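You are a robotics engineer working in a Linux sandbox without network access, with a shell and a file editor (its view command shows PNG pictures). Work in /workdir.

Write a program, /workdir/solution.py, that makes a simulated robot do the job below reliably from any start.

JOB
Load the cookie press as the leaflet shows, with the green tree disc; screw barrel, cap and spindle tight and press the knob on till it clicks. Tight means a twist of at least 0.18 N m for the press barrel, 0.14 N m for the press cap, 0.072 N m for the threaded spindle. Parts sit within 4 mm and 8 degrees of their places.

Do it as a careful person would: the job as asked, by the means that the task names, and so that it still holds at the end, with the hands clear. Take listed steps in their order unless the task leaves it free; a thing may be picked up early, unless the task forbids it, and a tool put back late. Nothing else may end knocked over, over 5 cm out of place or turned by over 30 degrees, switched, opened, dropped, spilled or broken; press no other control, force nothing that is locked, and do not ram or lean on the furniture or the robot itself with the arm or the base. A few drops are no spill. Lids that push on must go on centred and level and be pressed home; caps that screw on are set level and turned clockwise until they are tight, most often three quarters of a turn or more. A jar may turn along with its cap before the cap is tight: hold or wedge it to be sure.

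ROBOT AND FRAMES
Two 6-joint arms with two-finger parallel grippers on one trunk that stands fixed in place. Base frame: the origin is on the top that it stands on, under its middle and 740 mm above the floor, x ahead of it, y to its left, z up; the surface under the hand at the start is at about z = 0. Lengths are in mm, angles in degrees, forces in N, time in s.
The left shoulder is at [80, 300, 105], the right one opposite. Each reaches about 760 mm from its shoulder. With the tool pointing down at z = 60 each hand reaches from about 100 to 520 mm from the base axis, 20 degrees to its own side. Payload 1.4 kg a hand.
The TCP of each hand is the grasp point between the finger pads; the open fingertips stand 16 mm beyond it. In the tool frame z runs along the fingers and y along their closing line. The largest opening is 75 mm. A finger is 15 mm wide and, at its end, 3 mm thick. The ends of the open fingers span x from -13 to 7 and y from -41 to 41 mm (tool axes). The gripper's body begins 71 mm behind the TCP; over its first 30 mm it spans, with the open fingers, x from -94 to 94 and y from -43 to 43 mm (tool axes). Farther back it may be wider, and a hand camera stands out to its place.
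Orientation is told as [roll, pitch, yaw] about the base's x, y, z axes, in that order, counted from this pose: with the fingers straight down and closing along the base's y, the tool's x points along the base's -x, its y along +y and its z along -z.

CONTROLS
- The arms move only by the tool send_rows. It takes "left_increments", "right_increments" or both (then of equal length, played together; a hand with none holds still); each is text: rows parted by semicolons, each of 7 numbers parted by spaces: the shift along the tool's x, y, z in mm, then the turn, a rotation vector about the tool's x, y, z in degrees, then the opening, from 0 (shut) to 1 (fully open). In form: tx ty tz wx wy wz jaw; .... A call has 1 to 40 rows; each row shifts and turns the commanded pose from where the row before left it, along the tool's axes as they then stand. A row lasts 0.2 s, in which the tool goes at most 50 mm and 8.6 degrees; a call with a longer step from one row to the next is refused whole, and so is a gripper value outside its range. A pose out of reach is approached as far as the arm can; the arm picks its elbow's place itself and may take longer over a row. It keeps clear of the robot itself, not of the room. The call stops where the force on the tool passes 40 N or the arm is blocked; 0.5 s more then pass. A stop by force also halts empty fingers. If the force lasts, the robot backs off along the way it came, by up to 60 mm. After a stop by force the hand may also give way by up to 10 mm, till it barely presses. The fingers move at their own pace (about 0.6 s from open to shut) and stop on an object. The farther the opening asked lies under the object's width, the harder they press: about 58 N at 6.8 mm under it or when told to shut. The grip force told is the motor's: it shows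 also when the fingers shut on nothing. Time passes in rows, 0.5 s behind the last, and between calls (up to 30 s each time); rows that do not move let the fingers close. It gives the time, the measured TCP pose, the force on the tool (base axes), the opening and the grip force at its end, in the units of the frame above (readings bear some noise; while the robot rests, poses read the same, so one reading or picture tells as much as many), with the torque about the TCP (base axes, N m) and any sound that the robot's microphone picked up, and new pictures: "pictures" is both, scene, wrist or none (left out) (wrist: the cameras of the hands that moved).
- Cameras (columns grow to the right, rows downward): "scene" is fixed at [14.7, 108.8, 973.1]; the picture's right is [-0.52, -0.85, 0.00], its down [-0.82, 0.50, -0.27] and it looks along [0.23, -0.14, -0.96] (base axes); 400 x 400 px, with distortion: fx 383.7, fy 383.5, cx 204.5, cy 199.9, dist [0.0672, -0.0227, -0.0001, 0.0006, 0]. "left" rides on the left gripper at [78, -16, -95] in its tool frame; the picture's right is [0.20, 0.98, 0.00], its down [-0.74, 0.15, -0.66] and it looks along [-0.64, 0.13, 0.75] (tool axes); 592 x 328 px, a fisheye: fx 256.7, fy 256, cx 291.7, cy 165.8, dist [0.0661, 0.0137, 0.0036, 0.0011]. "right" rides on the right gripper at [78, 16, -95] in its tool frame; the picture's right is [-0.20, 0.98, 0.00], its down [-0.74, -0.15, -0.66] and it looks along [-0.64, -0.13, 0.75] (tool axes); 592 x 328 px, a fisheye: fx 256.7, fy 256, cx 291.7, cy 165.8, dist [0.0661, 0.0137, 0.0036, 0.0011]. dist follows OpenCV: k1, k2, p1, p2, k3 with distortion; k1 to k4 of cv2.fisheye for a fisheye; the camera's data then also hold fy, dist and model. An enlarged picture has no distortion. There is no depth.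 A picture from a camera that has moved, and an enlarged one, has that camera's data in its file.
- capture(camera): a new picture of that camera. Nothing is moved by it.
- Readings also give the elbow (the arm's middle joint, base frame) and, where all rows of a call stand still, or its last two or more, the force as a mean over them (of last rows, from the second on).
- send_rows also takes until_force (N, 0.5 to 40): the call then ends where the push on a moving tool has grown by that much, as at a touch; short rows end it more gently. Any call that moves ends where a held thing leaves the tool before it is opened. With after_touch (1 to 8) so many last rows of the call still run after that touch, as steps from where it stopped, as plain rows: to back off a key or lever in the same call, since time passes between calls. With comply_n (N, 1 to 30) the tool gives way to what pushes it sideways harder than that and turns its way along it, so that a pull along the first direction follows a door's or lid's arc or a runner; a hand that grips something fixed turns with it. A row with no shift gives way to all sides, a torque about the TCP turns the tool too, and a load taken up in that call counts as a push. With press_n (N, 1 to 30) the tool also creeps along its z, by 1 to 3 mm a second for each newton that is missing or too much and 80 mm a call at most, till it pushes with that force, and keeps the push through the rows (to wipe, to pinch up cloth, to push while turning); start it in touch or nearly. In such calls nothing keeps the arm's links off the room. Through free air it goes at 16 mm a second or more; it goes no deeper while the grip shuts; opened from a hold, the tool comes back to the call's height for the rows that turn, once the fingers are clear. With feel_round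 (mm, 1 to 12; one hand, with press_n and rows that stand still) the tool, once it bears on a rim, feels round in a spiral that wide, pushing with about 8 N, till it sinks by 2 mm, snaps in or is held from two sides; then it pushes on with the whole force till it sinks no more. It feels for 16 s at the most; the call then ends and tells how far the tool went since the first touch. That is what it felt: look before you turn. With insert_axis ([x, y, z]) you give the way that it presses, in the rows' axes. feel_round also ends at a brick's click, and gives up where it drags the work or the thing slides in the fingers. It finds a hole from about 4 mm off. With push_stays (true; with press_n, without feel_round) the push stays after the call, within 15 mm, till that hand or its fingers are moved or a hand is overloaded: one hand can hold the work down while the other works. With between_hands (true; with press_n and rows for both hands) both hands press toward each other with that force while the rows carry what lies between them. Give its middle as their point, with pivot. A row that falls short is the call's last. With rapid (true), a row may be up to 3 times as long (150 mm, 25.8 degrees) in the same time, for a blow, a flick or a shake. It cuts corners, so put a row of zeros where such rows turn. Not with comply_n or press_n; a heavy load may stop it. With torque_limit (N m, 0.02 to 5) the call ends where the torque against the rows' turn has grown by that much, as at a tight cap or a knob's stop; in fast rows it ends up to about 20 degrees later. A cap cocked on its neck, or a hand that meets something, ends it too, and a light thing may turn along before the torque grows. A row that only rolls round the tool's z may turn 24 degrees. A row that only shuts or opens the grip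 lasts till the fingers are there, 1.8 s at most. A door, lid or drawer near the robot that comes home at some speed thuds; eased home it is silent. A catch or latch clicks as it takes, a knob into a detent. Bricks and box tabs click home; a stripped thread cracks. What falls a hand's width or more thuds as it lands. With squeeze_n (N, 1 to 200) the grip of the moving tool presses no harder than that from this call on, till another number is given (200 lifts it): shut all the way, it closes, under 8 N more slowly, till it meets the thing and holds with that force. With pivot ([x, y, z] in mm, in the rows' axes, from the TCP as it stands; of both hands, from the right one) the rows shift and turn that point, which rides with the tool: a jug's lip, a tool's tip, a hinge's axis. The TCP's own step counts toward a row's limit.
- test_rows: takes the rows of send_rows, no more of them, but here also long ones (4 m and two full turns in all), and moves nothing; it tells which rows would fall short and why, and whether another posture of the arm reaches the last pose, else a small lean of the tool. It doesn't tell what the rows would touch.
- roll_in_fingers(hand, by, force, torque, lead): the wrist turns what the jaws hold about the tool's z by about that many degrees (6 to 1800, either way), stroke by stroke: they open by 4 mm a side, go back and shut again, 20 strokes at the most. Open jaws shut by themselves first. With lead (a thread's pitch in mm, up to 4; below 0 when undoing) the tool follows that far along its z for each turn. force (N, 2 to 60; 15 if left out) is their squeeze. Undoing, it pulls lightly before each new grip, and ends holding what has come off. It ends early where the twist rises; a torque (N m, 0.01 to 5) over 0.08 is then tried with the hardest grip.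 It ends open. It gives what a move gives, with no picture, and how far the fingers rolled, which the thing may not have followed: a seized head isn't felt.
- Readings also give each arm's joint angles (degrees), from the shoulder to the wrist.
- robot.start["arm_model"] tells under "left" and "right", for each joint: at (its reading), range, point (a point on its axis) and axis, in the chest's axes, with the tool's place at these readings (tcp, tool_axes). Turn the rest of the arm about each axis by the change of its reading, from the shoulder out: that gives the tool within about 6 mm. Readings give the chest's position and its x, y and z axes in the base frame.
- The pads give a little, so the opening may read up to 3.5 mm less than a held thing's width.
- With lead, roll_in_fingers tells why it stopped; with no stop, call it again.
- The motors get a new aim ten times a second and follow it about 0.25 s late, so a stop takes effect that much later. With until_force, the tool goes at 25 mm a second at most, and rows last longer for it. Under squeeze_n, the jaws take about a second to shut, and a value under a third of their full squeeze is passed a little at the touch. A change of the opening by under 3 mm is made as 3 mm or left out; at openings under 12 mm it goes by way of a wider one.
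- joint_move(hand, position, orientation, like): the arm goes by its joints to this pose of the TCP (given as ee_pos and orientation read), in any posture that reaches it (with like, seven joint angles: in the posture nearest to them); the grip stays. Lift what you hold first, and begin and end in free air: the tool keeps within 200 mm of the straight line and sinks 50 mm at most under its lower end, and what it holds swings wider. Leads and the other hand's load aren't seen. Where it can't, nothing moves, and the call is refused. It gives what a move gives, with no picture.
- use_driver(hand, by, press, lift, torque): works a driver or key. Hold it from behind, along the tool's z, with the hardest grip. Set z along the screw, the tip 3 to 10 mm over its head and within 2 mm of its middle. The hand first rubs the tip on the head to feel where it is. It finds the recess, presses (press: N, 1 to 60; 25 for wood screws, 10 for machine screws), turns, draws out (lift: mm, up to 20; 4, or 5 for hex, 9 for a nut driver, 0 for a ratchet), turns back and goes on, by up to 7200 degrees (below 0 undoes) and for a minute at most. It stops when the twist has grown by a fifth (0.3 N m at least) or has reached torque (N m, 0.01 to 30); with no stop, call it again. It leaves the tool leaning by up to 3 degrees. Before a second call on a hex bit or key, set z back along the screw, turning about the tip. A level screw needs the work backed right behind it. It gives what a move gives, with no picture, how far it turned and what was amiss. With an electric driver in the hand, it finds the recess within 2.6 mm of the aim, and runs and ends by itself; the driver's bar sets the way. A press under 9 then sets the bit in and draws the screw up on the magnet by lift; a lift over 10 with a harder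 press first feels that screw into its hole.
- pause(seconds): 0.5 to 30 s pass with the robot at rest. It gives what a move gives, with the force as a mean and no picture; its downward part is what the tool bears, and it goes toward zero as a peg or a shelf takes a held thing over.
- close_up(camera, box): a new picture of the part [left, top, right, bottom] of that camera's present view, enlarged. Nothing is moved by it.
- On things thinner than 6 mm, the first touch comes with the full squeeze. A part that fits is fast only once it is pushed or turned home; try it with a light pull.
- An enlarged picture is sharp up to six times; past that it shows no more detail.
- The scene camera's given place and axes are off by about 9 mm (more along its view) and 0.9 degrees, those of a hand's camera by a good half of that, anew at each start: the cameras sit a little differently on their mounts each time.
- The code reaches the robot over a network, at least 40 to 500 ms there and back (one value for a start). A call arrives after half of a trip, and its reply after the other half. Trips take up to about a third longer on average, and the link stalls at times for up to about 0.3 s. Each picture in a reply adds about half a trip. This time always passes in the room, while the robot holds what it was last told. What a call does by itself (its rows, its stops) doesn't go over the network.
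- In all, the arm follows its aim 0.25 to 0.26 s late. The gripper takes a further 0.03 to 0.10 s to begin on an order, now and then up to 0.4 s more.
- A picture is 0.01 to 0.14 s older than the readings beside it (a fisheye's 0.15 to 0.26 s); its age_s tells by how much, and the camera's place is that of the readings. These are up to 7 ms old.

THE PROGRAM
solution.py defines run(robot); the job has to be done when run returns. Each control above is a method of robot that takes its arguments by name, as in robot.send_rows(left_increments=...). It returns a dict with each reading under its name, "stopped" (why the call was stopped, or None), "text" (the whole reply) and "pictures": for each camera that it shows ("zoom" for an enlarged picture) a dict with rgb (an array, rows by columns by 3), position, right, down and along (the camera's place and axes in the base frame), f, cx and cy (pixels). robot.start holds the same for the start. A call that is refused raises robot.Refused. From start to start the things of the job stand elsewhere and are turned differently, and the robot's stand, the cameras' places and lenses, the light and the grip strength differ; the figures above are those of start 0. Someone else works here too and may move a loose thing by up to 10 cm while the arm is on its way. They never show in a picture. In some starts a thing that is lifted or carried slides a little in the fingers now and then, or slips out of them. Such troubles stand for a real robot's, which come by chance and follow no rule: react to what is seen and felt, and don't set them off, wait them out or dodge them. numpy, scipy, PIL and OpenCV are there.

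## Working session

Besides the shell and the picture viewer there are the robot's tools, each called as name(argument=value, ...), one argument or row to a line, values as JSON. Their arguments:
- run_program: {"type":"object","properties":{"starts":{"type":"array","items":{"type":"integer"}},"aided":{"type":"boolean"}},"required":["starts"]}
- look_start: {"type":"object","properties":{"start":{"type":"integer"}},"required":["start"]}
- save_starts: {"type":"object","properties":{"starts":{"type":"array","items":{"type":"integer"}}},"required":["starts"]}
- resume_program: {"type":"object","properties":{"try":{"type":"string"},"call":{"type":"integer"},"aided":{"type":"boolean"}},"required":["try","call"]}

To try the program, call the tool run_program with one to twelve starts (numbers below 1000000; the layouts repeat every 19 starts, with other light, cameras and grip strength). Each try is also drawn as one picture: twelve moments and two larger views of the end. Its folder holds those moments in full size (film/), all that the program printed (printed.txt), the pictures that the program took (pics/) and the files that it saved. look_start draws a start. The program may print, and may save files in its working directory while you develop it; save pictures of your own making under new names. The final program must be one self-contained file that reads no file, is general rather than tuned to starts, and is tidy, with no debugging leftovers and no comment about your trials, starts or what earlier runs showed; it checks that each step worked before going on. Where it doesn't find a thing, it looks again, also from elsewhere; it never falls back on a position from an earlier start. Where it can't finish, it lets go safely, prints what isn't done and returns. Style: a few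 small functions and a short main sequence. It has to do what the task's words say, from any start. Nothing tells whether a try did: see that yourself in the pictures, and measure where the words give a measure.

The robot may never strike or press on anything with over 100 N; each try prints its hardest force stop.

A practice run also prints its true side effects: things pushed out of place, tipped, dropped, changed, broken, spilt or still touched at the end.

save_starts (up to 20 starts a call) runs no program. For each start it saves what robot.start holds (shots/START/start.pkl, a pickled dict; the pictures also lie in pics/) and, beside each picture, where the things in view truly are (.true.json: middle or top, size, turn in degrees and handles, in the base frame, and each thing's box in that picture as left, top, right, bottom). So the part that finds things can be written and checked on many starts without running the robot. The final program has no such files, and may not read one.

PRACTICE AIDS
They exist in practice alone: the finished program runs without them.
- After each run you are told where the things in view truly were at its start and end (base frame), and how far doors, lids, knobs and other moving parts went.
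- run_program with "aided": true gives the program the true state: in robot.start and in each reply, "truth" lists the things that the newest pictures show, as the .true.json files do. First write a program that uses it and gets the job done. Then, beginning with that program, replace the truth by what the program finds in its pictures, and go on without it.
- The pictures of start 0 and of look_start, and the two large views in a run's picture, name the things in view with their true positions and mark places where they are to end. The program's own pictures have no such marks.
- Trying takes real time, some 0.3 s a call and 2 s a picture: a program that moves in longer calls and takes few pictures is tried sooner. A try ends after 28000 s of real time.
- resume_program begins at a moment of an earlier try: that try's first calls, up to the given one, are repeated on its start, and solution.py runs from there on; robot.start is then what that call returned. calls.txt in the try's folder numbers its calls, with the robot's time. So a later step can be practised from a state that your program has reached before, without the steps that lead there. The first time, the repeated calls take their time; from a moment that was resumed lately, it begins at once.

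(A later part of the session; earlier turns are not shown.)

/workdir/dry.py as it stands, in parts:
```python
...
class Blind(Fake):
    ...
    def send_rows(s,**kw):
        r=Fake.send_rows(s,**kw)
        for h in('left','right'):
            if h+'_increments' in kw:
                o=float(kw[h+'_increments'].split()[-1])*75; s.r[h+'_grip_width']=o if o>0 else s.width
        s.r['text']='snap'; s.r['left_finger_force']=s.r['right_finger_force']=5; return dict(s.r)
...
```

View /workdir/runs/052_start86/film.png

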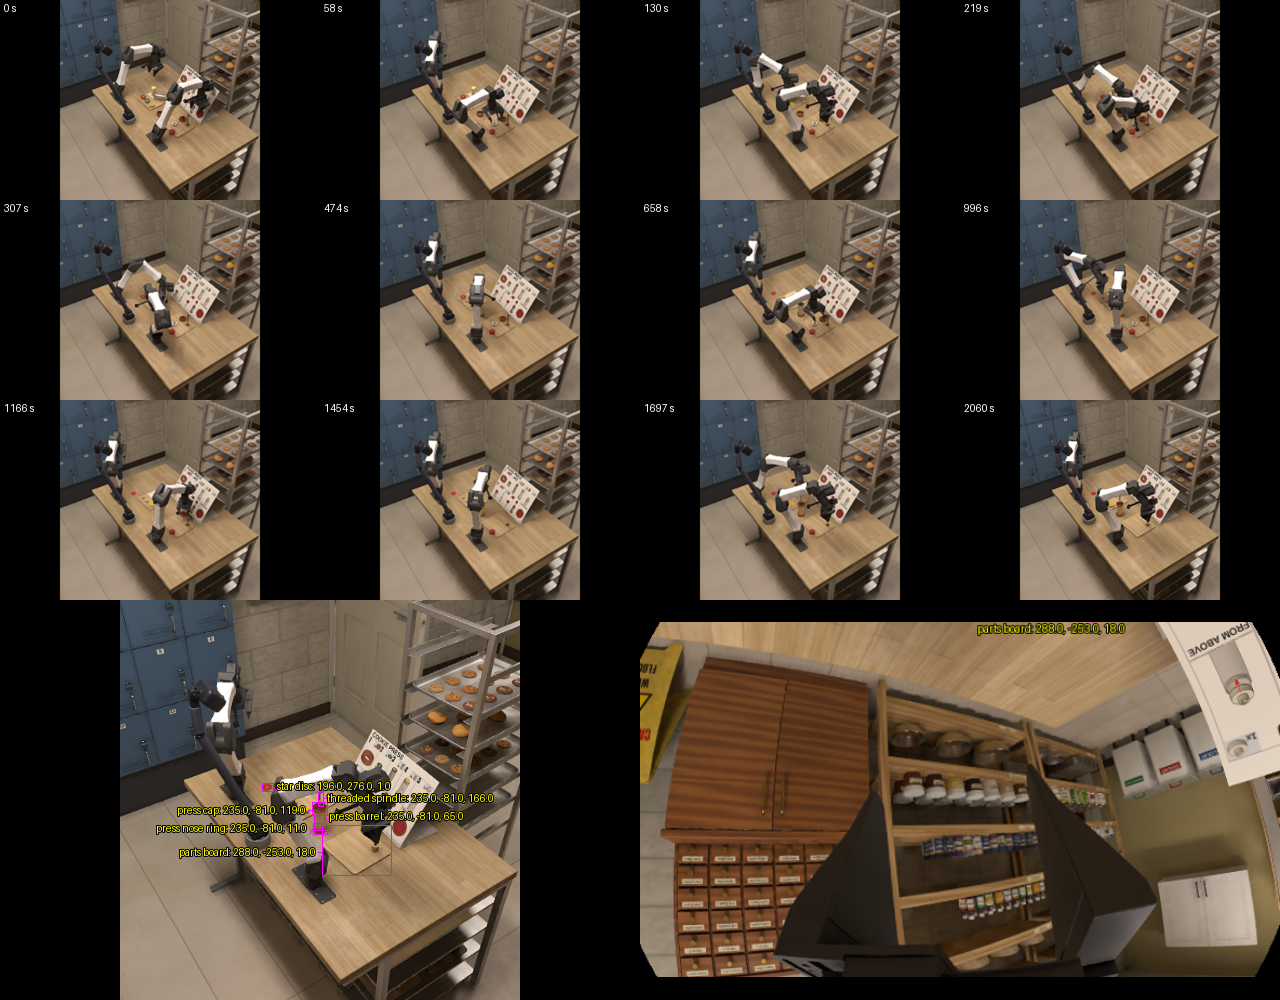

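```bash
cd /workdir/runs/052_start86; ls; ls pics | wc -l; ls film; sed -n 1,5p calls.txt | cut -c1-250; grep -n "left the tool\|stop\|thud" calls.txt | head
```

```text
calls.txt
film
film.png
pics
printed.txt
solution.py
348
00_0s.png
01_58s.png
02_130s.png
03_219s.png
04_307s.png
05_474s.png
06_658s.png
07_996s.png
08_1166s.png
09_1454s.png
10_1697s.png
11_2060s.png
1 1.6 s send_rows
2 3.6 s send_rows
3 3.9 s capture
4 8.1 s send_rows
5 14.1 s send_rows
```

```bash
cd /workdir/runs; cat 052_start86/printed.txt; python ../mont.py ../tmp/m.png 3 1.0 052_start86/film/05_474s.png 052_start86/film/06_658s.png 052_start86/film/10_1697s.png 052_start86/film/11_2060s.png 052_start77/film/11*.png 052_start92/film/11*.png; tail -12 052_start86/calls.txt; ls 052_start86/pics | sed -n 150,230p | grep png | tr '\n' ' '
```

```text
The barrel is tight: it took 0.30 N m.
dough: the dough is not where it should be
dough: the dough is not where it should be
The cap is tight: it took 0.21 N m.
The spindle is tight: it took 0.14 N m.
The press is loaded, tight and has its knob on.
737 2025.9 s send_rows
738 2027.3 s send_rows
739 2028.7 s send_rows
740 2030.1 s send_rows
741 2031.5 s send_rows
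742 2033.1 s send_rows
743 2034.8 s send_rows
744 2036.8 s send_rows
745 2043.5 s send_rows
746 2050.3 s send_rows
747 2050.6 s close_up
748 2060.3 s send_rows
307_left.png 310_left.png 312_left.png 314_left.png 316_left.png 318_left.png 320_left.png 325_right.png 328_right.png 330_right.png 332_right.png 334_right.png 336_right.png 338_right.png 340_right.png 345_zoom.png 354_zoom.png 359_zoom.png 360_zoom.png 365_zoom.png 366_zoom.png 371_zoom.png 372_zoom.png 378_zoom.png 379_zoom.png 381_zoom.png 382_zoom.png 384_zoom.png 385_zoom.png 390_zoom.png 392_zoom.png 401_zoom.png 405_zoom.png 406_zoom.png 412_zoom.png 413_zoom.png 415_zoom.png 416_zoom.png 418_zoom.png 419_zoom.png 425_zoom.png 
```

View /workdir/tmp/m.png

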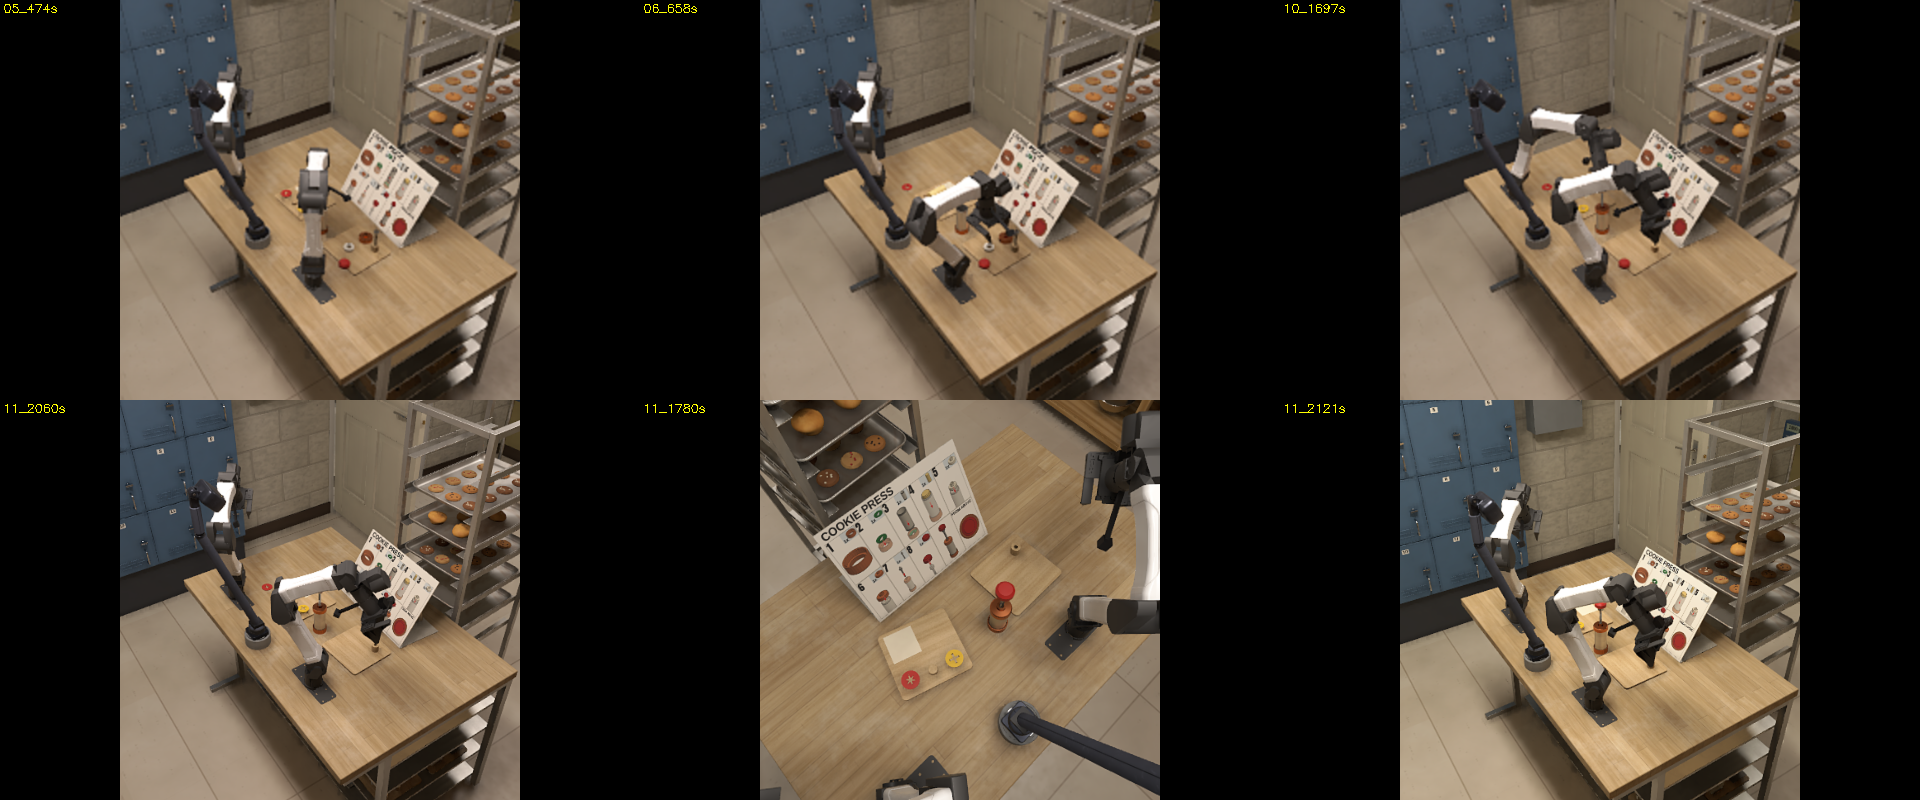

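```bash
cd /workdir/runs/052_start86; ls pics | grep png | sed -n 50,80p | tr '\n' ' '; echo; awk '$1>=225 && $1<=308' calls.txt | tr '\n' ';' | sed 's/ s send_rows//g'
```

```text
163_zoom.png 170_zoom.png 173_zoom.png 187_zoom.png 201_zoom.png 215_zoom.png 229_zoom.png 235_zoom.png 250_left.png 252_left.png 255_left.png 257_left.png 259_left.png 261_left.png 263_left.png 265_left.png 268_right.png 271_right.png 273_right.png 275_right.png 278_right.png 280_right.png 282_right.png 286_right.png 291_zoom.png 307_left.png 310_left.png 312_left.png 314_left.png 316_left.png 318_left.png 
225 648.9;226 652.1;227 652.4 s capture;228 657.8;229 658.0 s capture;230 662.4;231 662.7 s capture;232 665.6;233 666.0 s capture;234 670.4;235 676.4;236 676.7 s capture;237 680.8;238 681.1 s capture;239 684.1;240 684.4 s capture;241 688.3;242 694.3;243 694.5 s capture;244 699.5;245 705.5;246 739.5;247 739.8 s close_up;248 742.0;249 744.0;250 747.2;251 748.8;252 752.0;253 753.5;254 756.7;255 758.4;256 761.4;257 764.7;258 766.7;259 768.5;260 770.5;261 774.7;262 778.3;263 778.6 s capture;264 782.4;265 782.6 s capture;266 786.5;267 786.7 s capture;268 789.7;269 790.0 s capture;270 794.2;271 794.5 s capture;272 799.8;273 800.1 s capture;274 804.4;275 804.7 s capture;276 810.1;277 816.1;278 819.8;279 820.0 s capture;280 823.8;281 829.9;282 830.2 s capture;283 833.9;284 834.2 s capture;285 837.1;286 837.4 s capture;287 841.7;288 842.0 s capture;289 845.7;290 846.0 s capture;291 849.3;292 849.6 s capture;293 853.9;294 854.2 s capture;295 859.5;296 893.1;297 899.1;298 899.4 s close_up;299 901.6;300 907.5;301 913.6;302 915.6;303 919.2;304 920.7;305 923.9;306 927.4;307 927.7 s close_up;308 931.3;
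```

```bash
cd /workdir/runs/052_start86; awk '$1>=190 && $1<=226' calls.txt | tr '\n' ';' | sed 's/ s send_rows//g'; cd pics; python ../../../mont.py ../../../tmp/m.png 4 0.75 229_zoom.png 235_zoom.png 255_left.png 257_left.png 291_zoom.png 312_left.png 314_left.png 345_zoom.png 354_zoom.png 359_zoom.png 385_zoom.png 390_zoom.png
```

```text
190 550.5;191 550.8 s close_up;192 553.8;193 561.2;194 565.4;195 571.4;196 571.7 s close_up;197 573.8;198 580.0;199 586.0;200 588.0;201 591.4;202 593.0;203 596.2;204 599.9;205 602.0;206 603.6;207 605.6;208 610.5;209 613.8;210 614.1 s capture;211 619.4;212 619.7 s capture;213 624.0;214 624.3 s capture;215 627.2;216 627.5 s capture;217 631.9;218 632.2 s capture;219 636.3;220 636.6 s capture;221 639.5;222 639.8 s capture;223 643.5;224 643.8 s capture;225 648.9;226 652.1;
```

View /workdir/tmp/m.png

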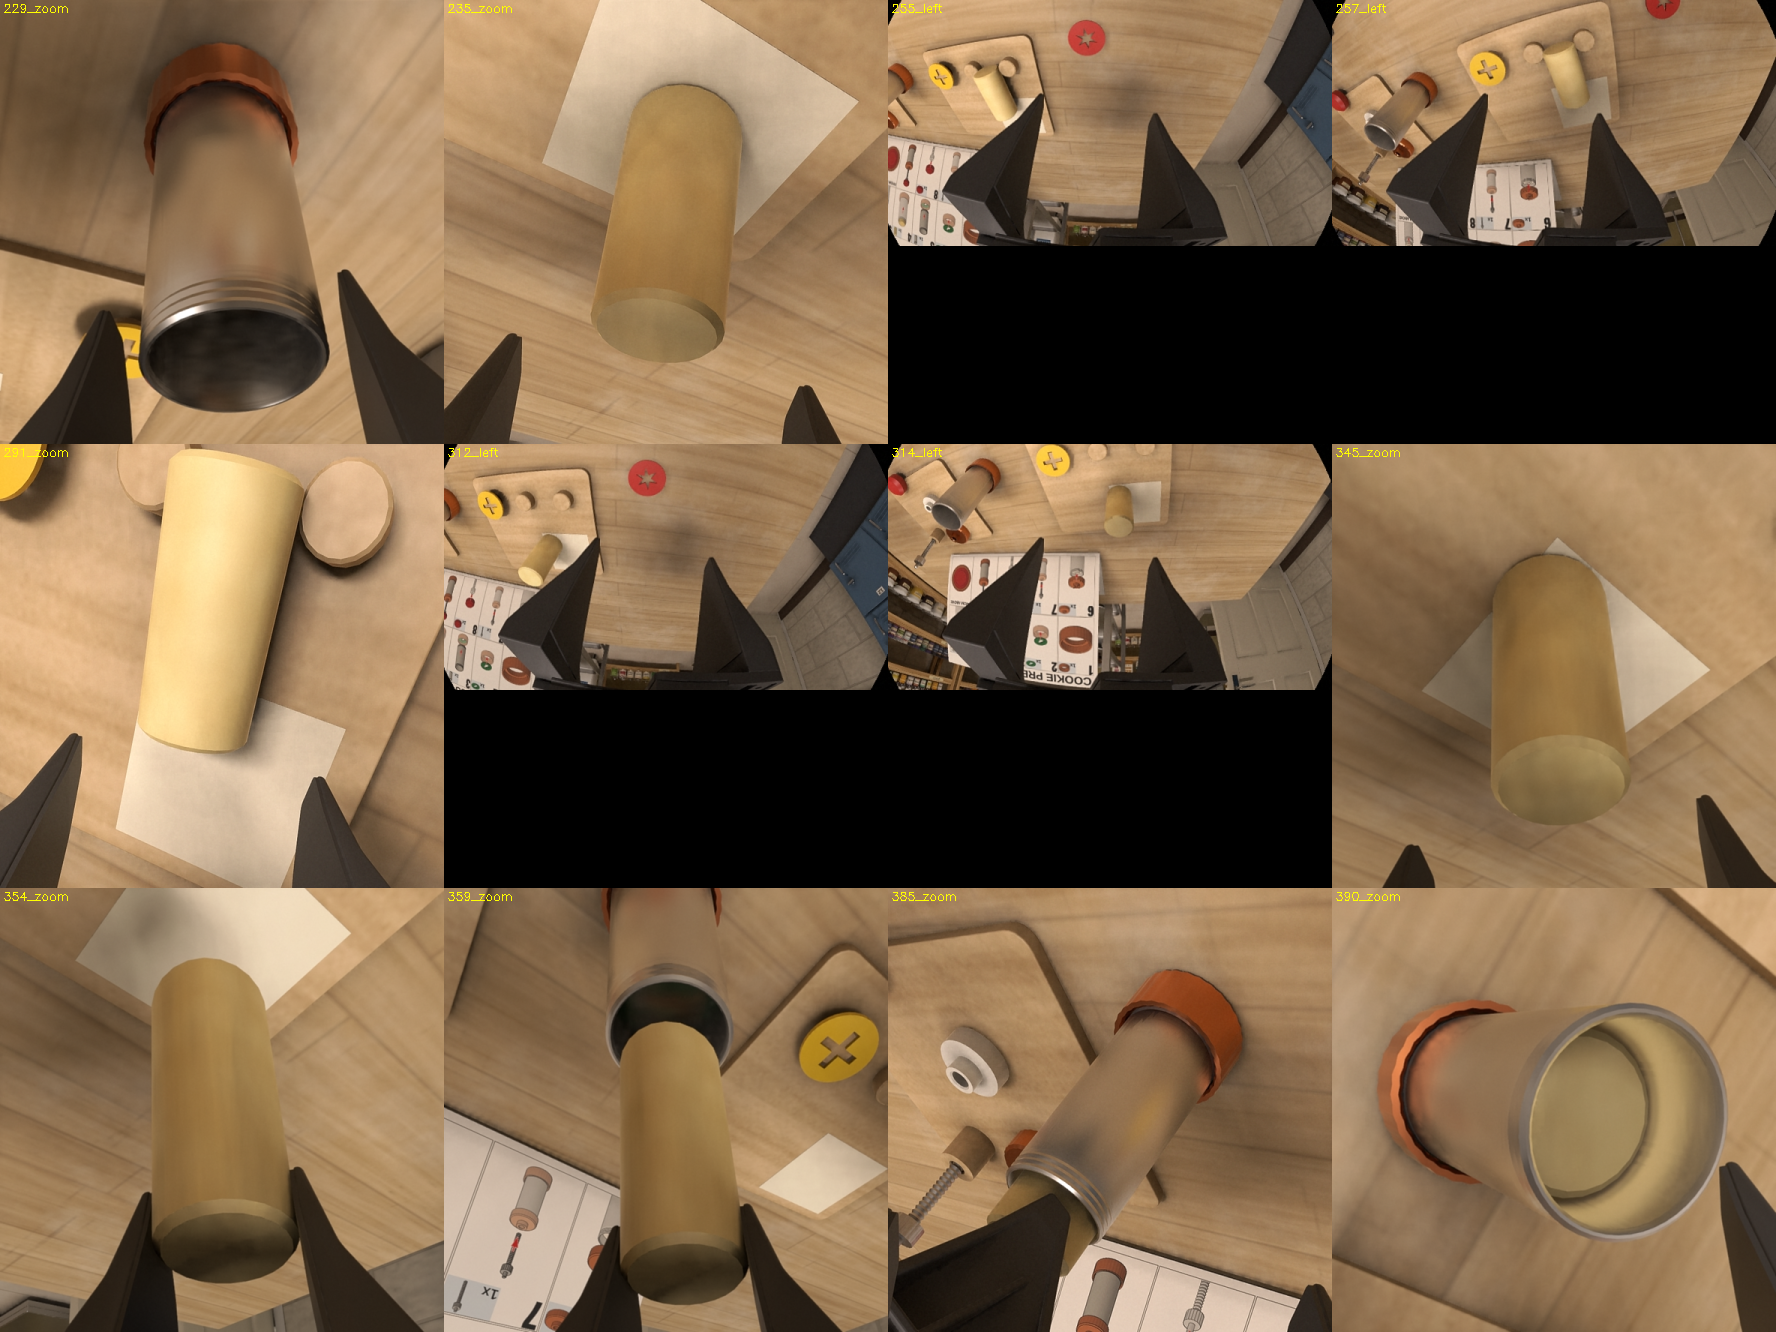

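```bash
cd /workdir/runs; for d in 046* 047* 048* 049* 050*; do echo "== $d"; tail -22 $d/solution.py | grep -v "^import\|^from" | cut -c1-220; cat $d/printed.txt | cut -c1-260 | head -30; done
```

```text
== 046_start66
def run(robot):
    robot=Spy(robot)
    def jaw(w,n=7,**k): robot.send_rows(left_increments=';'.join(['0 0 0 0 0 0 %.3f'%(w/75)]*n),**k)
    for w,sq in ((33,200),(33,5),(33,6),(33,5),(32.5,6),(33,200),(33,6),(33,4)):
        jaw(w,squeeze_n=sq); jaw(w,3); jaw(55,4)
    st=pickle.load(open('/workdir/runs/045_start66/survey36.pkl','rb'))[1] if os.path.exists('/workdir/runs/045_start66/survey36.pkl') else pickle.load(open(glob.glob('/workdir/runs/045_start66/survey*.pkl')[0],'rb'))[1]
    a=Arm(types.SimpleNamespace(start=st),'right',Table()); a.read(robot.start)
    def P(p,o): return pose(p,Rotation.from_euler('xyz',o,degrees=True).as_matrix()@HANGING)
    def rows(T0,Ts,jw):
        out=[]
        for T in Ts:
            s=np.linalg.inv(T0)@T; out.append(' '.join('%.3f'%v for v in (*s[:3,3],*turn_of(s[:3,:3]),jw))); T0=T
        return ';'.join(out)
    for jw in (1,0.4):
        T=P([160,-284,76],[24.6,29.4,-42.9])
        r=robot.test_rows(right_increments=rows(a.reading,[pose([80,0,60])@T]+[pose([x,0,0])@T for x in range(30,-31,-6)],jw))
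        log(jw,r['text'],list(r))
Traceback (most recent call last):
  File "solution.py", line 18, in run
    r=robot.test_rows(right_increments=rows(a.reading,[pose([80,0,60])@T]+[pose([x,0,0])@T for x in range(30,-31,-6)],jw))
  File "/workdir/dev.py", line 27, in call
    log(f' #{s.n} {s.clock} {h[0]} n{n}',o or '',r[h+'_ee_pos'],r[h+'_orientation'],'F',r.get(h+'_mean force',r[h+'_force']),r[h+'_moment'],'w',r[h+'_grip_width'],r[h+'_finger_force'],r['stopped'] or '',extra(r) or '')
                                                 ~^^^^^^^^^^^^^
KeyError: 'right_ee_pos'
== 047_start66
def run(robot):
    raw=robot; robot=Spy(robot)
    def jaw(w,n=7,z=0,**k): robot.send_rows(left_increments=';'.join(['%.2f 0 %.2f 0 0 0 %.3f'%(z*0.362,z*0.932,w/75)]*n),**k)
    for w,sq in [(34.3,4)]*7+[(34.3,2)]*7:
        jaw(w,squeeze_n=sq); jaw(w,3); jaw(55,4)
    jaw(34.3,squeeze_n=4); jaw(34.3,3); jaw(34.3,6,-8); jaw(34.3,6,-4); jaw(34.3,6,4); jaw(34.3,6); log(robot.truth['dough'])
    st=pickle.load(open(glob.glob('/workdir/runs/045_start66/survey*.pkl')[0],'rb'))[1]
    a=Arm(types.SimpleNamespace(start=st),'right',Table()); a.read(robot.start)
    def P(p,o): return pose(p,Rotation.from_euler('xyz',o,degrees=True).as_matrix()@HANGING)
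    def rows(T0,Ts,jw):
        out=[]
        for T in Ts:
            s=np.linalg.inv(T0)@T; out.append(' '.join('%.3f'%v for v in (*s[:3,3],*turn_of(s[:3,:3]),jw))); T0=T
        return ';'.join(out)
    for jw in (1,0.4):
        T=P([160,-284,76],[24.6,29.4,-42.9])
        r=raw.test_rows(right_increments=rows(a.reading,[pose([80,0,60])@T]+[pose([x,0,0])@T for x in range(30,-31,-6)],jw))
        log(jw,r['text'],list(r))
== 048_start66
def run(robot):
    raw=robot; robot=Spy(robot)
    def jaw(w,n=7,z=0,**k): robot.send_rows(left_increments=';'.join(['%.2f 0 %.2f 0 0 0 %.4f'%(z*0.362,z*0.932,w/75)]*n),**k)
    for k in range(8):
        for w in (43,39.8,36.6,33.4): jaw(w,2)
        jaw(33.4,6,-4); robot.capture(camera='left'); log(robot.truth['dough']['centre']); jaw(33.4,6,4); jaw(55,4)
== 049_start66
def run(robot):
    def jaw(w,n=7,z=0,**k): return robot.send_rows(left_increments=';'.join(['%.2f 0 %.2f 0 0 0 %.4f'%(z*0.362,z*0.932,w/75)]*n),**k)
    jaw(55,3); r=jaw(55,5)
    for k in range(120):
        sq=(1,2)[k%2]; w=(55,55,47,47)[k%4]; t=jaw(w,2)['clock']
        r=jaw(0,7,squeeze_n=sq); s=jaw(0,4)
        log(k,sq,w,round(r['clock']-t,1),r['left_grip_width'],r['left_finger_force'],s['left_grip_width'],s['left_finger_force'],'w0 %.1f'%(s['left_grip_width']+(s['left_finger_force']+r['left_finger_force'])/2.1),r['sto
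== 050_start66
def run(robot):
    def jaw(w,n=7,z=0,**k): return robot.send_rows(left_increments=';'.join(['%.2f 0 %.2f 0 0 0 %.4f'%(z*0.362,z*0.932,w/75)]*n),**k)
    jaw(55,3)
    for k in range(24):
        w=(54.6,47.6,53.6,46.6,55.6,48.6)[k%6]; t=jaw(w,2)['clock']
        r=jaw(0,2,squeeze_n=1); r=jaw(0,3); s=jaw(0,5,squeeze_n=2)
        log(k,w,round(r['clock']-t,1),r['left_grip_width'],r['left_finger_force'],'|',s['left_grip_width'],s['left_finger_force'],'w0 %.1f'%(s['left_grip_width']+s['left_finger_force']/1.05),r['stopped'] or '',s['stopped
    jaw(55,3)
```

```bash
cd /workdir/runs; for d in 051* 045_start66 045_start80 044_start69; do echo "== $d"; grep -a -A7 "squeeze_n': [1-4][,}]\|squeeze_n=[1-4]\b" $d/log.txt | grep -a "^ *#" | cut -c1-150 | head -9; done; grep -n "\"dough\": Grip" ../tmp/src_0*/p_hands.py
```

```text
== 051_start87
 #281 914.6 l n7 {'squeeze_n': 1} [343.1, 195.6, 84.6] [1.4, -27.3, 0.8] F [0.26, -0.11, -0.07] [0.01, 0.0, 0.03] w 36.4 0.8  
 #282 916.3 l n3  [343.1, 195.6, 84.6] [1.4, -27.3, 0.8] F [0.31, 0.02, -0.18] [0.03, 0.03, -0.04] w 53.3 0.0  
 #283 919.6 l n7  [343.2, 195.6, 84.6] [1.4, -27.3, 0.8] F [0.26, -0.04, 0.08] [-0.01, 0.0, -0.02] w 34.6 2.5  
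 #284 923.2 l n13  [343.3, 196.2, 163.3] [1.7, -26.6, 0.7] F [-4.14, 2.82, -5.05] [-0.01, -0.06, -0.03] w 34.6 2.4  
 #286 927.6 l n13  [227.5, 8.0, 219.0] [1.2, -26.8, -59.3] F [-2.0, 2.29, -3.55] [-0.03, -0.07, 0.04] w 34.6 2.0  
== 051_start88
 #302 907.7 l n7 {'squeeze_n': 1} [334.1, 181.7, 81.6] [0.9, -26.4, 23.8] F [-1.19, 0.19, 2.08] [0.03, 0.06, 0.02] w 36.2 1.7  
 #303 909.1 l n3  [334.1, 181.5, 81.1] [1.0, -26.4, 23.7] F [-1.8, 1.36, 0.7] [0.0, 0.03, 0.01] w 53.2 0.1  
 #304 912.2 l n7  [334.6, 181.4, 80.9] [1.1, -26.4, 23.7] F [-3.46, 2.81, -0.28] [-0.03, -0.07, -0.02] w 37.5 1.2  
 #305 914.0 l n3  [334.6, 181.6, 81.0] [1.1, -26.4, 23.7] F [-0.37, 0.33, -0.32] [-0.02, -0.03, -0.04] w 52.4 0.0  
 #306 917.0 l n7  [334.8, 181.9, 81.0] [1.1, -26.4, 23.8] F [-0.25, 0.38, 0.01] [-0.03, -0.02, 0.0] w 36.7 0.9  
 #307 918.5 l n3  [334.8, 181.9, 81.1] [1.1, -26.4, 23.8] F [-0.36, 0.14, -0.06] [0.05, 0.02, 0.03] w 51.6 0.0  
 #308 921.5 l n7  [334.7, 181.7, 81.1] [1.1, -26.4, 23.7] F [-0.07, 0.22, -0.04] [0.01, -0.01, -0.02] w 35.9 0.9  
 #309 922.9 l n3  [334.8, 181.8, 81.1] [1.1, -26.4, 23.8] F [-0.24, -0.01, -0.16] [0.01, -0.02, 0.03] w 51.0 0.0  
== 051_start89
 #304 934.2 l n7 {'squeeze_n': 1} [299.8, 196.9, 84.4] [-1.3, -26.6, -0.8] F [2.3, -1.1, 0.83] [0.06, 0.03, 0.01] w 35.4 1.9  
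 #305 937.7 l n13  [298.9, 196.4, 164.0] [-1.2, -26.5, -1.0] F [-3.27, 2.18, -4.88] [-0.05, -0.08, -0.01] w 35.4 1.6  
 #307 942.4 l n14  [256.7, -35.8, 218.4] [-0.8, -27.9, -61.3] F [-3.83, 4.96, -5.79] [-0.06, -0.07, 0.05] w 35.6 0.9  
== 051_start94
 #169 475.2 l n7 {'squeeze_n': 1} [306.4, 130.3, 89.1] [-4.6, -27.0, 18.3] F [-1.81, 1.16, 1.67] [0.0, 0.08, 0.03] w 37.3 1.3  
 #170 476.6 l n3  [306.7, 130.5, 89.2] [-4.6, -27.0, 18.3] F [-2.42, 2.04, -0.43] [0.01, 0.02, 0.09] w 53.4 0.1  
 #171 479.7 l n7  [306.8, 130.5, 89.3] [-4.5, -27.0, 18.0] F [-2.61, 2.36, -0.35] [-0.05, -0.05, 0.07] w 33.4 3.3  
 #172 482.9 l n13  [305.0, 131.0, 169.3] [-4.4, -26.9, 17.7] F [-3.27, 3.6, -4.25] [0.0, -0.04, 0.0] w 33.4 3.5  
 #174 485.6 l n6  [304.6, 130.3, 169.1] [-4.4, -27.0, 17.5] F [-0.88, 2.1, -1.84] [0.04, 0.0, -0.03] w 58.2 0.1  
 #223 624.2 l n7 {'squeeze_n': 1} [285.5, 127.4, 103.3] [-5.7, -24.0, 5.7] F [-1.59, 0.84, 1.12] [-0.02, -0.01, 0.03] w 0.0 36.0  
 #224 626.0 l n6  [285.6, 127.3, 103.5] [-5.7, -24.1, 5.7] F [-2.71, 2.32, -0.5] [0.01, -0.03, 0.07] w 0.0 36.4  
 #225 627.7 l n4  [285.5, 127.4, 103.3] [-5.7, -24.1, 5.8] F [0.28, -0.24, 2.42] [0.06, -0.02, 0.05] w 12.0 0.3  
 #226 629.5 l n6  [274.2, 127.8, 132.9] [-5.8, -24.4, 6.2] F [-0.35, 1.29, -3.18] [0.0, -0.06, -0.08] w 12.0 0.2  
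== 045_start66
 #208 602.8 l n7 {'squeeze_n': 2} [292.4, 223.2, 90.5] [-1.9, -21.2, 5.3] F [-0.53, -0.25, 0.21] [0.0, -0.05, -0.03] w 29.1 4.6  
 #209 606.2 l n13  [291.7, 223.0, 170.6] [-1.8, -21.0, 5.1] F [-3.24, 1.92, -5.07] [-0.05, -0.1, -0.02] w 30.7 3.6  
 #211 611.0 l n15  [169.8, -3.2, 228.7] [-0.5, -22.1, -67.2] F [-2.0, 5.06, -6.13] [-0.04, -0.04, 0.07] w 30.7 3.1  
== 045_start80
 #252 818.1 l n7 {'squeeze_n': 2} [341.9, 201.3, 85.4] [6.1, -29.4, 19.9] F [-0.02, -0.39, -0.07] [0.0, -0.01, 0.01] w 31.6 5.3  
 #253 821.6 l n13  [340.8, 201.4, 163.6] [6.6, -29.0, 19.4] F [-3.45, 3.14, -4.92] [-0.04, -0.05, -0.02] w 31.6 5.2  
 #255 827.5 l n18  [244.4, -15.2, 215.2] [4.9, -25.4, -68.7] F [-2.83, 5.21, -5.94] [-0.01, -0.05, 0.08] w 31.6 5.6  
== 044_start69
 #166 419.4 l n7 {'squeeze_n': 2} [335.8, 181.7, 83.1] [0.5, -26.9, 23.7] F [-1.5, 0.52, 1.85] [-0.03, -0.05, -0.02] w 35.5 1.6  
 #167 422.6 l n13  [333.5, 182.7, 163.7] [0.7, -26.6, 23.5] F [-4.25, 3.34, -4.84] [-0.01, -0.07, -0.02] w 35.5 1.4  
 #169 427.6 l n18  [226.5, -32.6, 217.8] [0.0, -27.7, -66.3] F [-2.75, 5.59, -6.2] [-0.04, -0.05, 0.1] w 35.5 1.6  
../tmp/src_024/p_hands.py:9:    "dough": Grip(70, (0, 0, 8), (20, 28, 12, 36, 45, 55, 65, -55, 75, -65), 4),
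../tmp/src_025/p_hands.py:9:    "dough": Grip(70, (0, 0, 8), (20, 28, 12, 36, 45, 55, 65, -55, 75, -65), 4),
../tmp/src_027/p_hands.py:9:    "dough": Grip(70, (0, 0, 8), (20, 28, 12, 36, 45, 55, 65, -55, 75, -65), 4),
../tmp/src_028/p_hands.py:9:    "dough": Grip(70, (0, 0, 8), (20, 28, 12, 36, 45, 55, 65, -55, 75, -65), 4),
../tmp/src_029/p_hands.py:9:    "dough": Grip(70, (0, 0, 8), (20, 28, 12, 36, 45, 55, 65, -55, 75, -65), 4),
../tmp/src_033/p_hands.py:9:    "dough": Grip(70, (0, 0, 8), (20, 28, 12, 36, 45, 55, 65, -55, 75, -65), 4),
../tmp/src_034/p_hands.py:9:    "dough": Grip(70, (0, 0, 8), (20, 28, 12, 36, 45, 55, 65, -55, 75, -65), 4),
../tmp/src_044/p_hands.py:9:    "dough": Grip(70, (0, 0, 8), (20, 28, 12, 36, 45, 55, 65, -55, 75, -65), 2),
../tmp/src_045/p_hands.py:9:    "dough": Grip(70, (0, 0, 8), (20, 28, 12, 36, 45, 55, 65, -55, 75, -65), 2),
../tmp/src_051/p_hands.py:9:    "dough": Grip(70, (0, 0, 8), (20, 28, 12, 36, 45, 55, 65, -55, 75, -65), 1),
../tmp/src_052/p_hands.py:9:    "dough": Grip(70, (0, 0, 8), (20, 28, 12, 36, 45, 55, 65, -55, 75, -65), 1),
```

```bash
cd /workdir/runs; cut -c1-60 049_start66/log.txt | awk '{print $2,$3,$5,$6,$7,$8,$10}' | sort -k1,1n -k2,2n -k5,5n | awk '{k=$1" "$2; if(k!=p){printf "\n%s: ",k; p=k}; printf "%s/%s ",$5,$6}'; echo; echo; cut -c1-70 050_start66/log.txt; echo; for d in 046 047 048; do echo == $d; grep -a "^ *#" ${d}_start66/log.txt | sed 's/\[[^]]*\]//g' | cut -c1-80 | awk '{$1="";$2="";printf "%s;",$0}' | sed 's/  */ /g; s/squeeze_n//g' | cut -c1-1500; echo; done
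```

```text
1 47: 23.1/2.8 24.7/1.5 24.7/3.9 25.0/1.3 25.0/1.2 25.0/2.0 25.0/1.5 25.0/2.2 25.0/2.2 25.2/5.0 25.5/1.4 25.5/0.6 25.5/0.3 25.5/0.3 25.5/0.4 25.5/0.4 25.5/1.0 25.5/1.1 25.5/1.2 25.5/0.8 25.7/1.1 26.0/0.9 26.0/0.6 26.0/1.1 27.3/3.9 27.6/1.3 27.8/2.7 28.1/1.0 28.1/1.7 36.9/0.9 
1 55: 21.8/6.5 22.4/6.0 23.1/3.5 23.7/3.3 23.9/2.0 23.9/2.6 23.9/3.1 23.9/3.3 23.9/3.1 24.2/6.0 24.2/1.7 24.2/2.5 24.2/1.6 24.2/1.9 24.2/1.7 24.2/1.9 24.2/2.0 24.4/1.5 24.7/2.1 24.7/1.1 25.5/1.1 25.5/1.7 26.5/3.0 26.5/4.4 26.8/1.3 27.3/1.8 27.3/1.6 29.9/0.6 35.9/1.6 36.1/1.4 
2 47: 20.8/6.5 21.6/6.9 21.6/6.4 21.8/5.9 22.1/5.5 22.1/6.9 22.4/6.3 22.6/4.0 23.4/3.7 23.9/2.0 23.9/2.6 23.9/6.0 23.9/6.6 24.4/6.4 24.7/1.6 24.7/2.0 24.7/1.3 24.7/2.2 24.7/4.6 25.0/1.5 25.2/1.6 25.2/1.8 25.2/1.7 25.2/1.5 25.2/1.5 25.5/1.0 26.0/3.7 27.6/3.0 28.9/2.0 33.5/3.4 
2 55: 21.3/7.1 21.6/6.7 22.1/6.9 23.4/3.7 23.4/4.0 23.4/4.4 23.7/3.4 23.7/4.1 23.7/3.6 23.7/3.6 24.2/1.7 24.2/2.1 24.4/6.9 24.4/1.9 24.4/1.7 24.4/1.6 24.4/1.3 24.4/1.5 24.4/2.0 24.7/1.3 24.7/1.3 24.7/1.5 25.0/2.0 25.0/3.9 25.0/3.5 25.5/7.2 27.3/1.5 27.8/1.7 29.4/1.4 31.7/5.4 

0 54.6 3.7 36.1 1.0 | 29.4 6.6 w0 35.7  
1 47.6 3.3 34.6 1.0 | 31.2 4.0 w0 35.0  
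2 53.6 4.3 30.4 4.3 | 30.4 4.0 w0 34.2  
3 46.6 3.3 33.5 1.5 | 29.4 6.2 w0 35.3  
4 55.6 4.0 33.5 1.1 | 29.4 5.9 w0 35.0  
5 48.6 3.3 32.0 2.8 | 32.0 2.7 w0 34.6  
6 54.6 4.3 32.0 2.1 | 32.0 2.8 w0 34.7  
7 47.6 3.8 30.4 4.6 | 30.4 4.2 w0 34.4  
8 53.6 3.8 34.6 0.8 | 27.3 9.0 w0 35.9  
9 46.6 3.8 29.1 4.5 | 29.1 4.9 w0 33.8  
10 55.6 3.9 33.3 0.7 | 28.9 5.0 w0 33.7  
11 48.6 4.0 29.4 3.9 | 29.4 4.0 w0 33.2  
12 54.6 3.7 29.1 4.8 | 29.1 4.6 w0 33.5  
13 47.6 3.6 33.0 0.8 | 29.1 4.5 w0 33.4  
14 53.6 3.9 32.2 1.0 | 32.2 2.0 w0 34.1  
15 46.6 3.3 33.3 1.0 | 28.9 4.8 w0 33.5  
16 55.6 4.5 30.4 3.6 | 30.4 2.4 w0 32.7  
17 48.6 3.4 29.1 4.6 | 29.1 4.8 w0 33.7  
18 54.6 4.5 29.6 4.1 | 29.6 4.0 w0 33.4  
19 47.6 3.5 32.8 1.6 | 28.6 6.4 w0 34.7  
20 53.6 3.8 30.9 2.5 | 30.9 2.4 w0 33.2  
21 46.6 3.8 29.4 4.3 | 29.4 4.3 w0 33.5  
22 55.6 4.5 29.1 4.4 | 29.1 4.7 w0 33.6  
23 48.6 3.5 33.3 0.5 | 28.9 5.2 w0 33.9  

== 046
 l n7 {'': 200} F w 32.8 5.0 stopped in row 1 (left hand):; l n3 F w 32.5 3.7; l n4 F w 54.6 0.1; l n7 {'': 5} F w 32.5 3.5 stopped in row 4 (left hand): t; l n3 F w 32.8 4.4; l n4 F w 54.6 0.0; l n7 {'': 6} F w 32.8 3.9 stopped in row 5 (left hand): t; l n3 F w 32.8 4.0; l n4 F w 54.6 0.0; l n7 {'': 5} F w 31.7 5.8 stopped in row 4 (left hand):; l n3 F w 31.7 5.4; l n4 F w 54.6 0.1; l n7 {'': 6} F w 30.9 5.8 stopped in row 4 (left hand):; l n3 F w 30.9 6.8; l n4 F w 54.9 0.0; l n7 {'': 200} F w 30.4 6.9 stopped in row 1 (left hand); l n3 F w 32.0 4.0; l n4 F w 55.1 0.2; l n7 {'': 6} F w 30.9 5.8 stopped in row 5 (left hand):; l n3 F w 33.3 3.4; l n4 F w 55.1 0.0; l n7 {'': 4} F w 32.8 3.0 stopped in row 3 (left hand):; l n3 F w 32.8 2.9; l n4 F w 54.9 0.0;

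== 047
 l n7 {'': 4} F w 33.8 0.9 stopped in row 2 (left hand): t; l n3 F w 33.8 0.3; l n4 F w 54.9 0.1; l n7 {'': 4} F w 33.0 1.0; l n3 F w 33.0 0.7; l n4 F w 55.1 0.0; l n7 {'': 4} F w 33.0 0.8; l n3 F w 33.0 0.8; l n4 F w 55.1 0.1; l n7 {'': 4} F w 33.3 0.8; l n3 F w 33.3 0.6; l n4 F w 55.1 0.1; l n7 {'': 4} F w 33.3 0.7; l n3 F w 33.3 0.7; l n4 F w 55.4 0.0; l n7 {'': 4} F w 33.3 0.6; l n3 F w 33.3 0.4; l n4 F w 55.4 0.0; l n7 {'': 4} F w 34.6 0.9; l n3 F w 34.6 1.0; l n4 F w 54.6 0.0; l n7 {'': 2} F w 32.8 0.8; l n3 F w 32.8 0.9; l n4 F w 54.6 0.0; l n7 {'': 2} F w 33.8 0.7; l n3 F w 33.8 0.9; l n4 F w 54.6 0.0; l n7 {'': 2} F w 33.0 0.7; l n3 F w 33.0 0.8; l n4 F w 54.9 0.1; l n7 {'': 2} F w 33.0 0.8; l n3 F w 33.0 1.1; l n4 F w 55.1 0.0; l n7 {'': 2} F w 33.0 1.0; l n3 F w 33.0 0.5; l n4 F w 55.1 0.2; l n7 {'': 2} F w 33.3 0.8; l n3 F w 33.3 0.7; l n4 F w 55.4 0.1; l n7 {'': 2} F w 33.3 1.2; l n3 F w 33.3 1.0; l n4 F w 55.4 0.1; l n7 {'': 4} F w 33.5 0.4; l n3 F w 33.5 0.6; l n6 F w 33.3 0.1; l n6 F w 33.3 0.2; l n6 F w 33.3 0.1; l n6 F w 33.3 0.1;

== 048
 l n2 F w 42.9 0.1; l n2 F w 40.0 0.2; l n2 F w 35.4 1.9; l n2 F w 33.0 3.9; l n6 F w 33.0 3.6; l n6 F w 33.0 3.7; l n4 F w 54.9 0.1; l n2 F w 42.9 0.1; l n2 F w 39.8 0.1; l n2 F w 35.6 0.8 stopped in row 2 (left hand): the held thing l; l n2 F w 32.2 4.6; l n6 F w 32.2 4.7; l n6 F w 32.2 4.9; l n4 F w 55.4 0.0; l n2 F w 43.4 0.1; l n2 F w 40.3 0.0; l n2 F w 36.4 0.8 stopped in row 2 (left hand): the held thing l; l n2 F w 32.2 4.8; l n6 F w 32.2 5.0; l n6 F w 32.2 4.6; l n4 F w 55.1 0.2; l n2 F w 43.2 0.0; l n2 F w 40.3 0.1; l n2 F w 36.4 0.8 stopped in row 2 (left hand): the held thing l; l n2 F w 32.0 4.6 stopped in row 2 (left hand): the held thing l; l n6 F w 32.2 4.4; l n6 F w 32.2 4.5; l n4 F w 55.1 0.1;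 l n2 F w 43.2 0.0; l n2 F w 40.3 0.1; l n2 F w 36.4 1.6 stopped in row 2 (left hand): the held thing l; l n2 F w 32.0 4.9; l n6 F w 32.2 4.6; l n6 F w 32.2 5.2; l n4 F w 55.1 0.2; l n2 F w 43.2 0.0; l n2 F w 40.3 0.0; l n2 F w 36.4 1.1 stopped in row 2 (left hand): the held thing l; l n2 F w 32.2 4.9; l n6 F w 32.2 4.7; l n6 F w 32.2 4.8; l n4 F w 55.1 0.0; l n2 F w 43.2 0.1; l n2 F w 40.3 0.0; l n2 F w 36.4 0.7 stopped in row 2 (left hand): the held thing l; l n2 F w 32.0 4.9; l n6 F w 32.0 5.1; l n6 F w 32.0 4.9; l n4 F w 55.1 0.1; l n2 F w 43.2 0.1; l n2 F w 40.0 0.0; l n2 F w 36.4 1.2 stopped in row 2 (left hand): the held thing l; l n2 F w 33.3 0.3; l n6 F w 33.3 0.0; l n6 F w 33.5 1.7; l n4 F w 55.4 0.0;
```

```bash
cd /workdir; cat > solution.py <<'E'
def run(robot):
    s=robot.start
    print({k:s[k] for k in s if 'grip_width' in k or 'finger_force' in k or 'ee_pos' in k or 'orientation' in k})
    h='left' if s['left_grip_width']<60 else 'right'
    for k in range(3):
        r=robot.send_rows(**{h+'_increments':';'.join(['0 0 0 0 0 0 0']*2)})
        print(r[h+'_grip_width'],r[h+'_finger_force'])
E
```

```text
(no output)
```

resume_program(
  try="052_start86",
  call=203,
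)

```text
start 86: the program ran to its end; ended at 600 s after 3 calls; force stops 0; side effects: press dough is still touched; picture: runs/053_start86/film.png
truly, at the start (base frame, mm): press nose ring middle [236.0, -84.0, 11.0], turned -110.0 degrees; tree disc middle [233.0, 106.0, 23.0], turned -87.0 degrees; chilled dough log middle [330.0, 156.0, 47.0], turned -87.0 degrees; piston middle [262.0, -239.0, 19.0], turned -51.0 degrees; press barrel middle [350.0, 79.0, 32.0], turned -127.0 degrees; press cap middle [348.0, -233.0, 21.0], turned 38.0 degrees; threaded spindle middle [341.0, -299.0, 62.0], turned -86.0 degrees; press knob middle [197.0, -299.0, 18.0], turned 110.0 degrees; parts board middle [288.0, -253.0, 18.0], turned -86.0 degrees; leaflet middle [536.0, -138.0, 133.0], turned -94.0 degrees; star disc middle [230.0, 168.0, 23.0], turned -87.0 degrees; disc board middle [288.0, 109.0, 11.0], turned -87.0 degrees; cross disc middle [236.0, 44.0, 23.0], turned -87.0 degrees
truly, at the end (base frame, mm): press nose ring middle [240.0, -87.0, 11.0], turned -137.0 degrees; chilled dough log middle [331.0, 156.0, 47.0], turned -86.0 degrees; piston middle [262.0, -239.0, 19.0], turned -51.0 degrees; press barrel middle [240.0, -87.0, 65.0], turned -145.0 degrees; press cap middle [348.0, -233.0, 21.0], turned 38.0 degrees; threaded spindle middle [341.0, -299.0, 62.0], turned -86.0 degrees; press knob middle [197.0, -299.0, 18.0], turned 110.0 degrees; disc board middle [288.0, 109.0, 11.0], turned -87.0 degrees; cross disc middle [236.0, 44.0, 23.0], turned -87.0 degrees; parts board middle [288.0, -253.0, 18.0], turned -86.0 degrees; leaflet middle [536.0, -138.0, 133.0], turned -94.0 degrees
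{'left_ee_pos': [326.9, 158.6, 80.1], 'left_orientation': [1.9, -24.8, 18.6], 'left_grip_width': 33.8, 'left_finger_force': 2.6, 'right_ee_pos': [213.0, -453.4, 287.0], 'right_orientation': [1.1, -38.4, -50.6], 'right_grip_width': 75.0, 'right_finger_force': 0.1}
33.8 2.5
33.8 2.6
33.8 2.4
```

resume_program(
  try="052_start86",
  call=256,
)

```text
start 86: the program ran to its end; ended at 784 s after 3 calls; force stops 0; side effects: press dough broken; press dough is still touched; picture: runs/054_start86/film.png
truly, at the start (base frame, mm): press nose ring middle [236.0, -84.0, 11.0], turned -110.0 degrees; tree disc middle [233.0, 106.0, 23.0], turned -87.0 degrees; chilled dough log middle [330.0, 156.0, 47.0], turned -87.0 degrees; piston middle [262.0, -239.0, 19.0], turned -51.0 degrees; press barrel middle [350.0, 79.0, 32.0], turned -127.0 degrees; press cap middle [348.0, -233.0, 21.0], turned 38.0 degrees; threaded spindle middle [341.0, -299.0, 62.0], turned -86.0 degrees; press knob middle [197.0, -299.0, 18.0], turned 110.0 degrees; parts board middle [288.0, -253.0, 18.0], turned -86.0 degrees; leaflet middle [536.0, -138.0, 133.0], turned -94.0 degrees; star disc middle [230.0, 168.0, 23.0], turned -87.0 degrees; disc board middle [288.0, 109.0, 11.0], turned -87.0 degrees; cross disc middle [236.0, 44.0, 23.0], turned -87.0 degrees
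truly, at the end (base frame, mm): press nose ring middle [240.0, -87.0, 11.0], turned -137.0 degrees; chilled dough log middle [289.0, 98.0, 33.0], turned -85.0 degrees; piston middle [262.0, -239.0, 19.0], turned -51.0 degrees; press barrel middle [240.0, -87.0, 65.0], turned -145.0 degrees; press cap middle [348.0, -233.0, 21.0], turned 38.0 degrees; threaded spindle middle [341.0, -299.0, 62.0], turned -86.0 degrees; press knob middle [197.0, -299.0, 18.0], turned 110.0 degrees; disc board middle [288.0, 108.0, 11.0], turned -87.0 degrees; star disc middle [230.0, 167.0, 23.0], turned -87.0 degrees; cross disc middle [237.0, 44.0, 23.0], turned -87.0 degrees; parts board middle [288.0, -253.0, 18.0], turned -86.0 degrees; leaflet middle [536.0, -138.0, 133.0], turned -94.0 degrees
{'left_ee_pos': [286.2, 136.3, 60.6], 'left_orientation': [-30.8, 22.4, 1.2], 'left_grip_width': 56.5, 'left_finger_force': 2.2, 'right_ee_pos': [212.9, -452.6, 285.3], 'right_orientation': [1.5, -38.0, -51.1], 'right_grip_width': 75.0, 'right_finger_force': 0.1}
56.5 2.0
56.5 2.1
56.5 2.0
```

```bash
cd /workdir; cat > solution.py <<'E'
import numpy as np
from scipy.spatial.transform import Rotation
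def run(robot):
    s=robot.start
    R=Rotation.from_euler('xyz',s['left_orientation'],degrees=True).as_matrix()@np.diag([-1.,1,-1])
    up=R.T@[0,0,1.]
    print(s['left_grip_width'],s['left_finger_force'])
    for k in range(16):
        r=robot.send_rows(left_increments=';'.join(['%.2f %.2f %.2f 0 0 0 0'%tuple(up*2.5)]*2),pictures='wrist')
        t=[x for x in r['truth'] if 'dough' in str(x.get('name'))]
        print(r['clock'],r['left_ee_pos'],r['left_grip_width'],r['left_finger_force'],r['stopped'],[{k:v for k,v in x.items() if k in('middle','centre','tilt')} for x in t])
        if r['left_grip_width']<20: break
E
```

```text
(no output)
```

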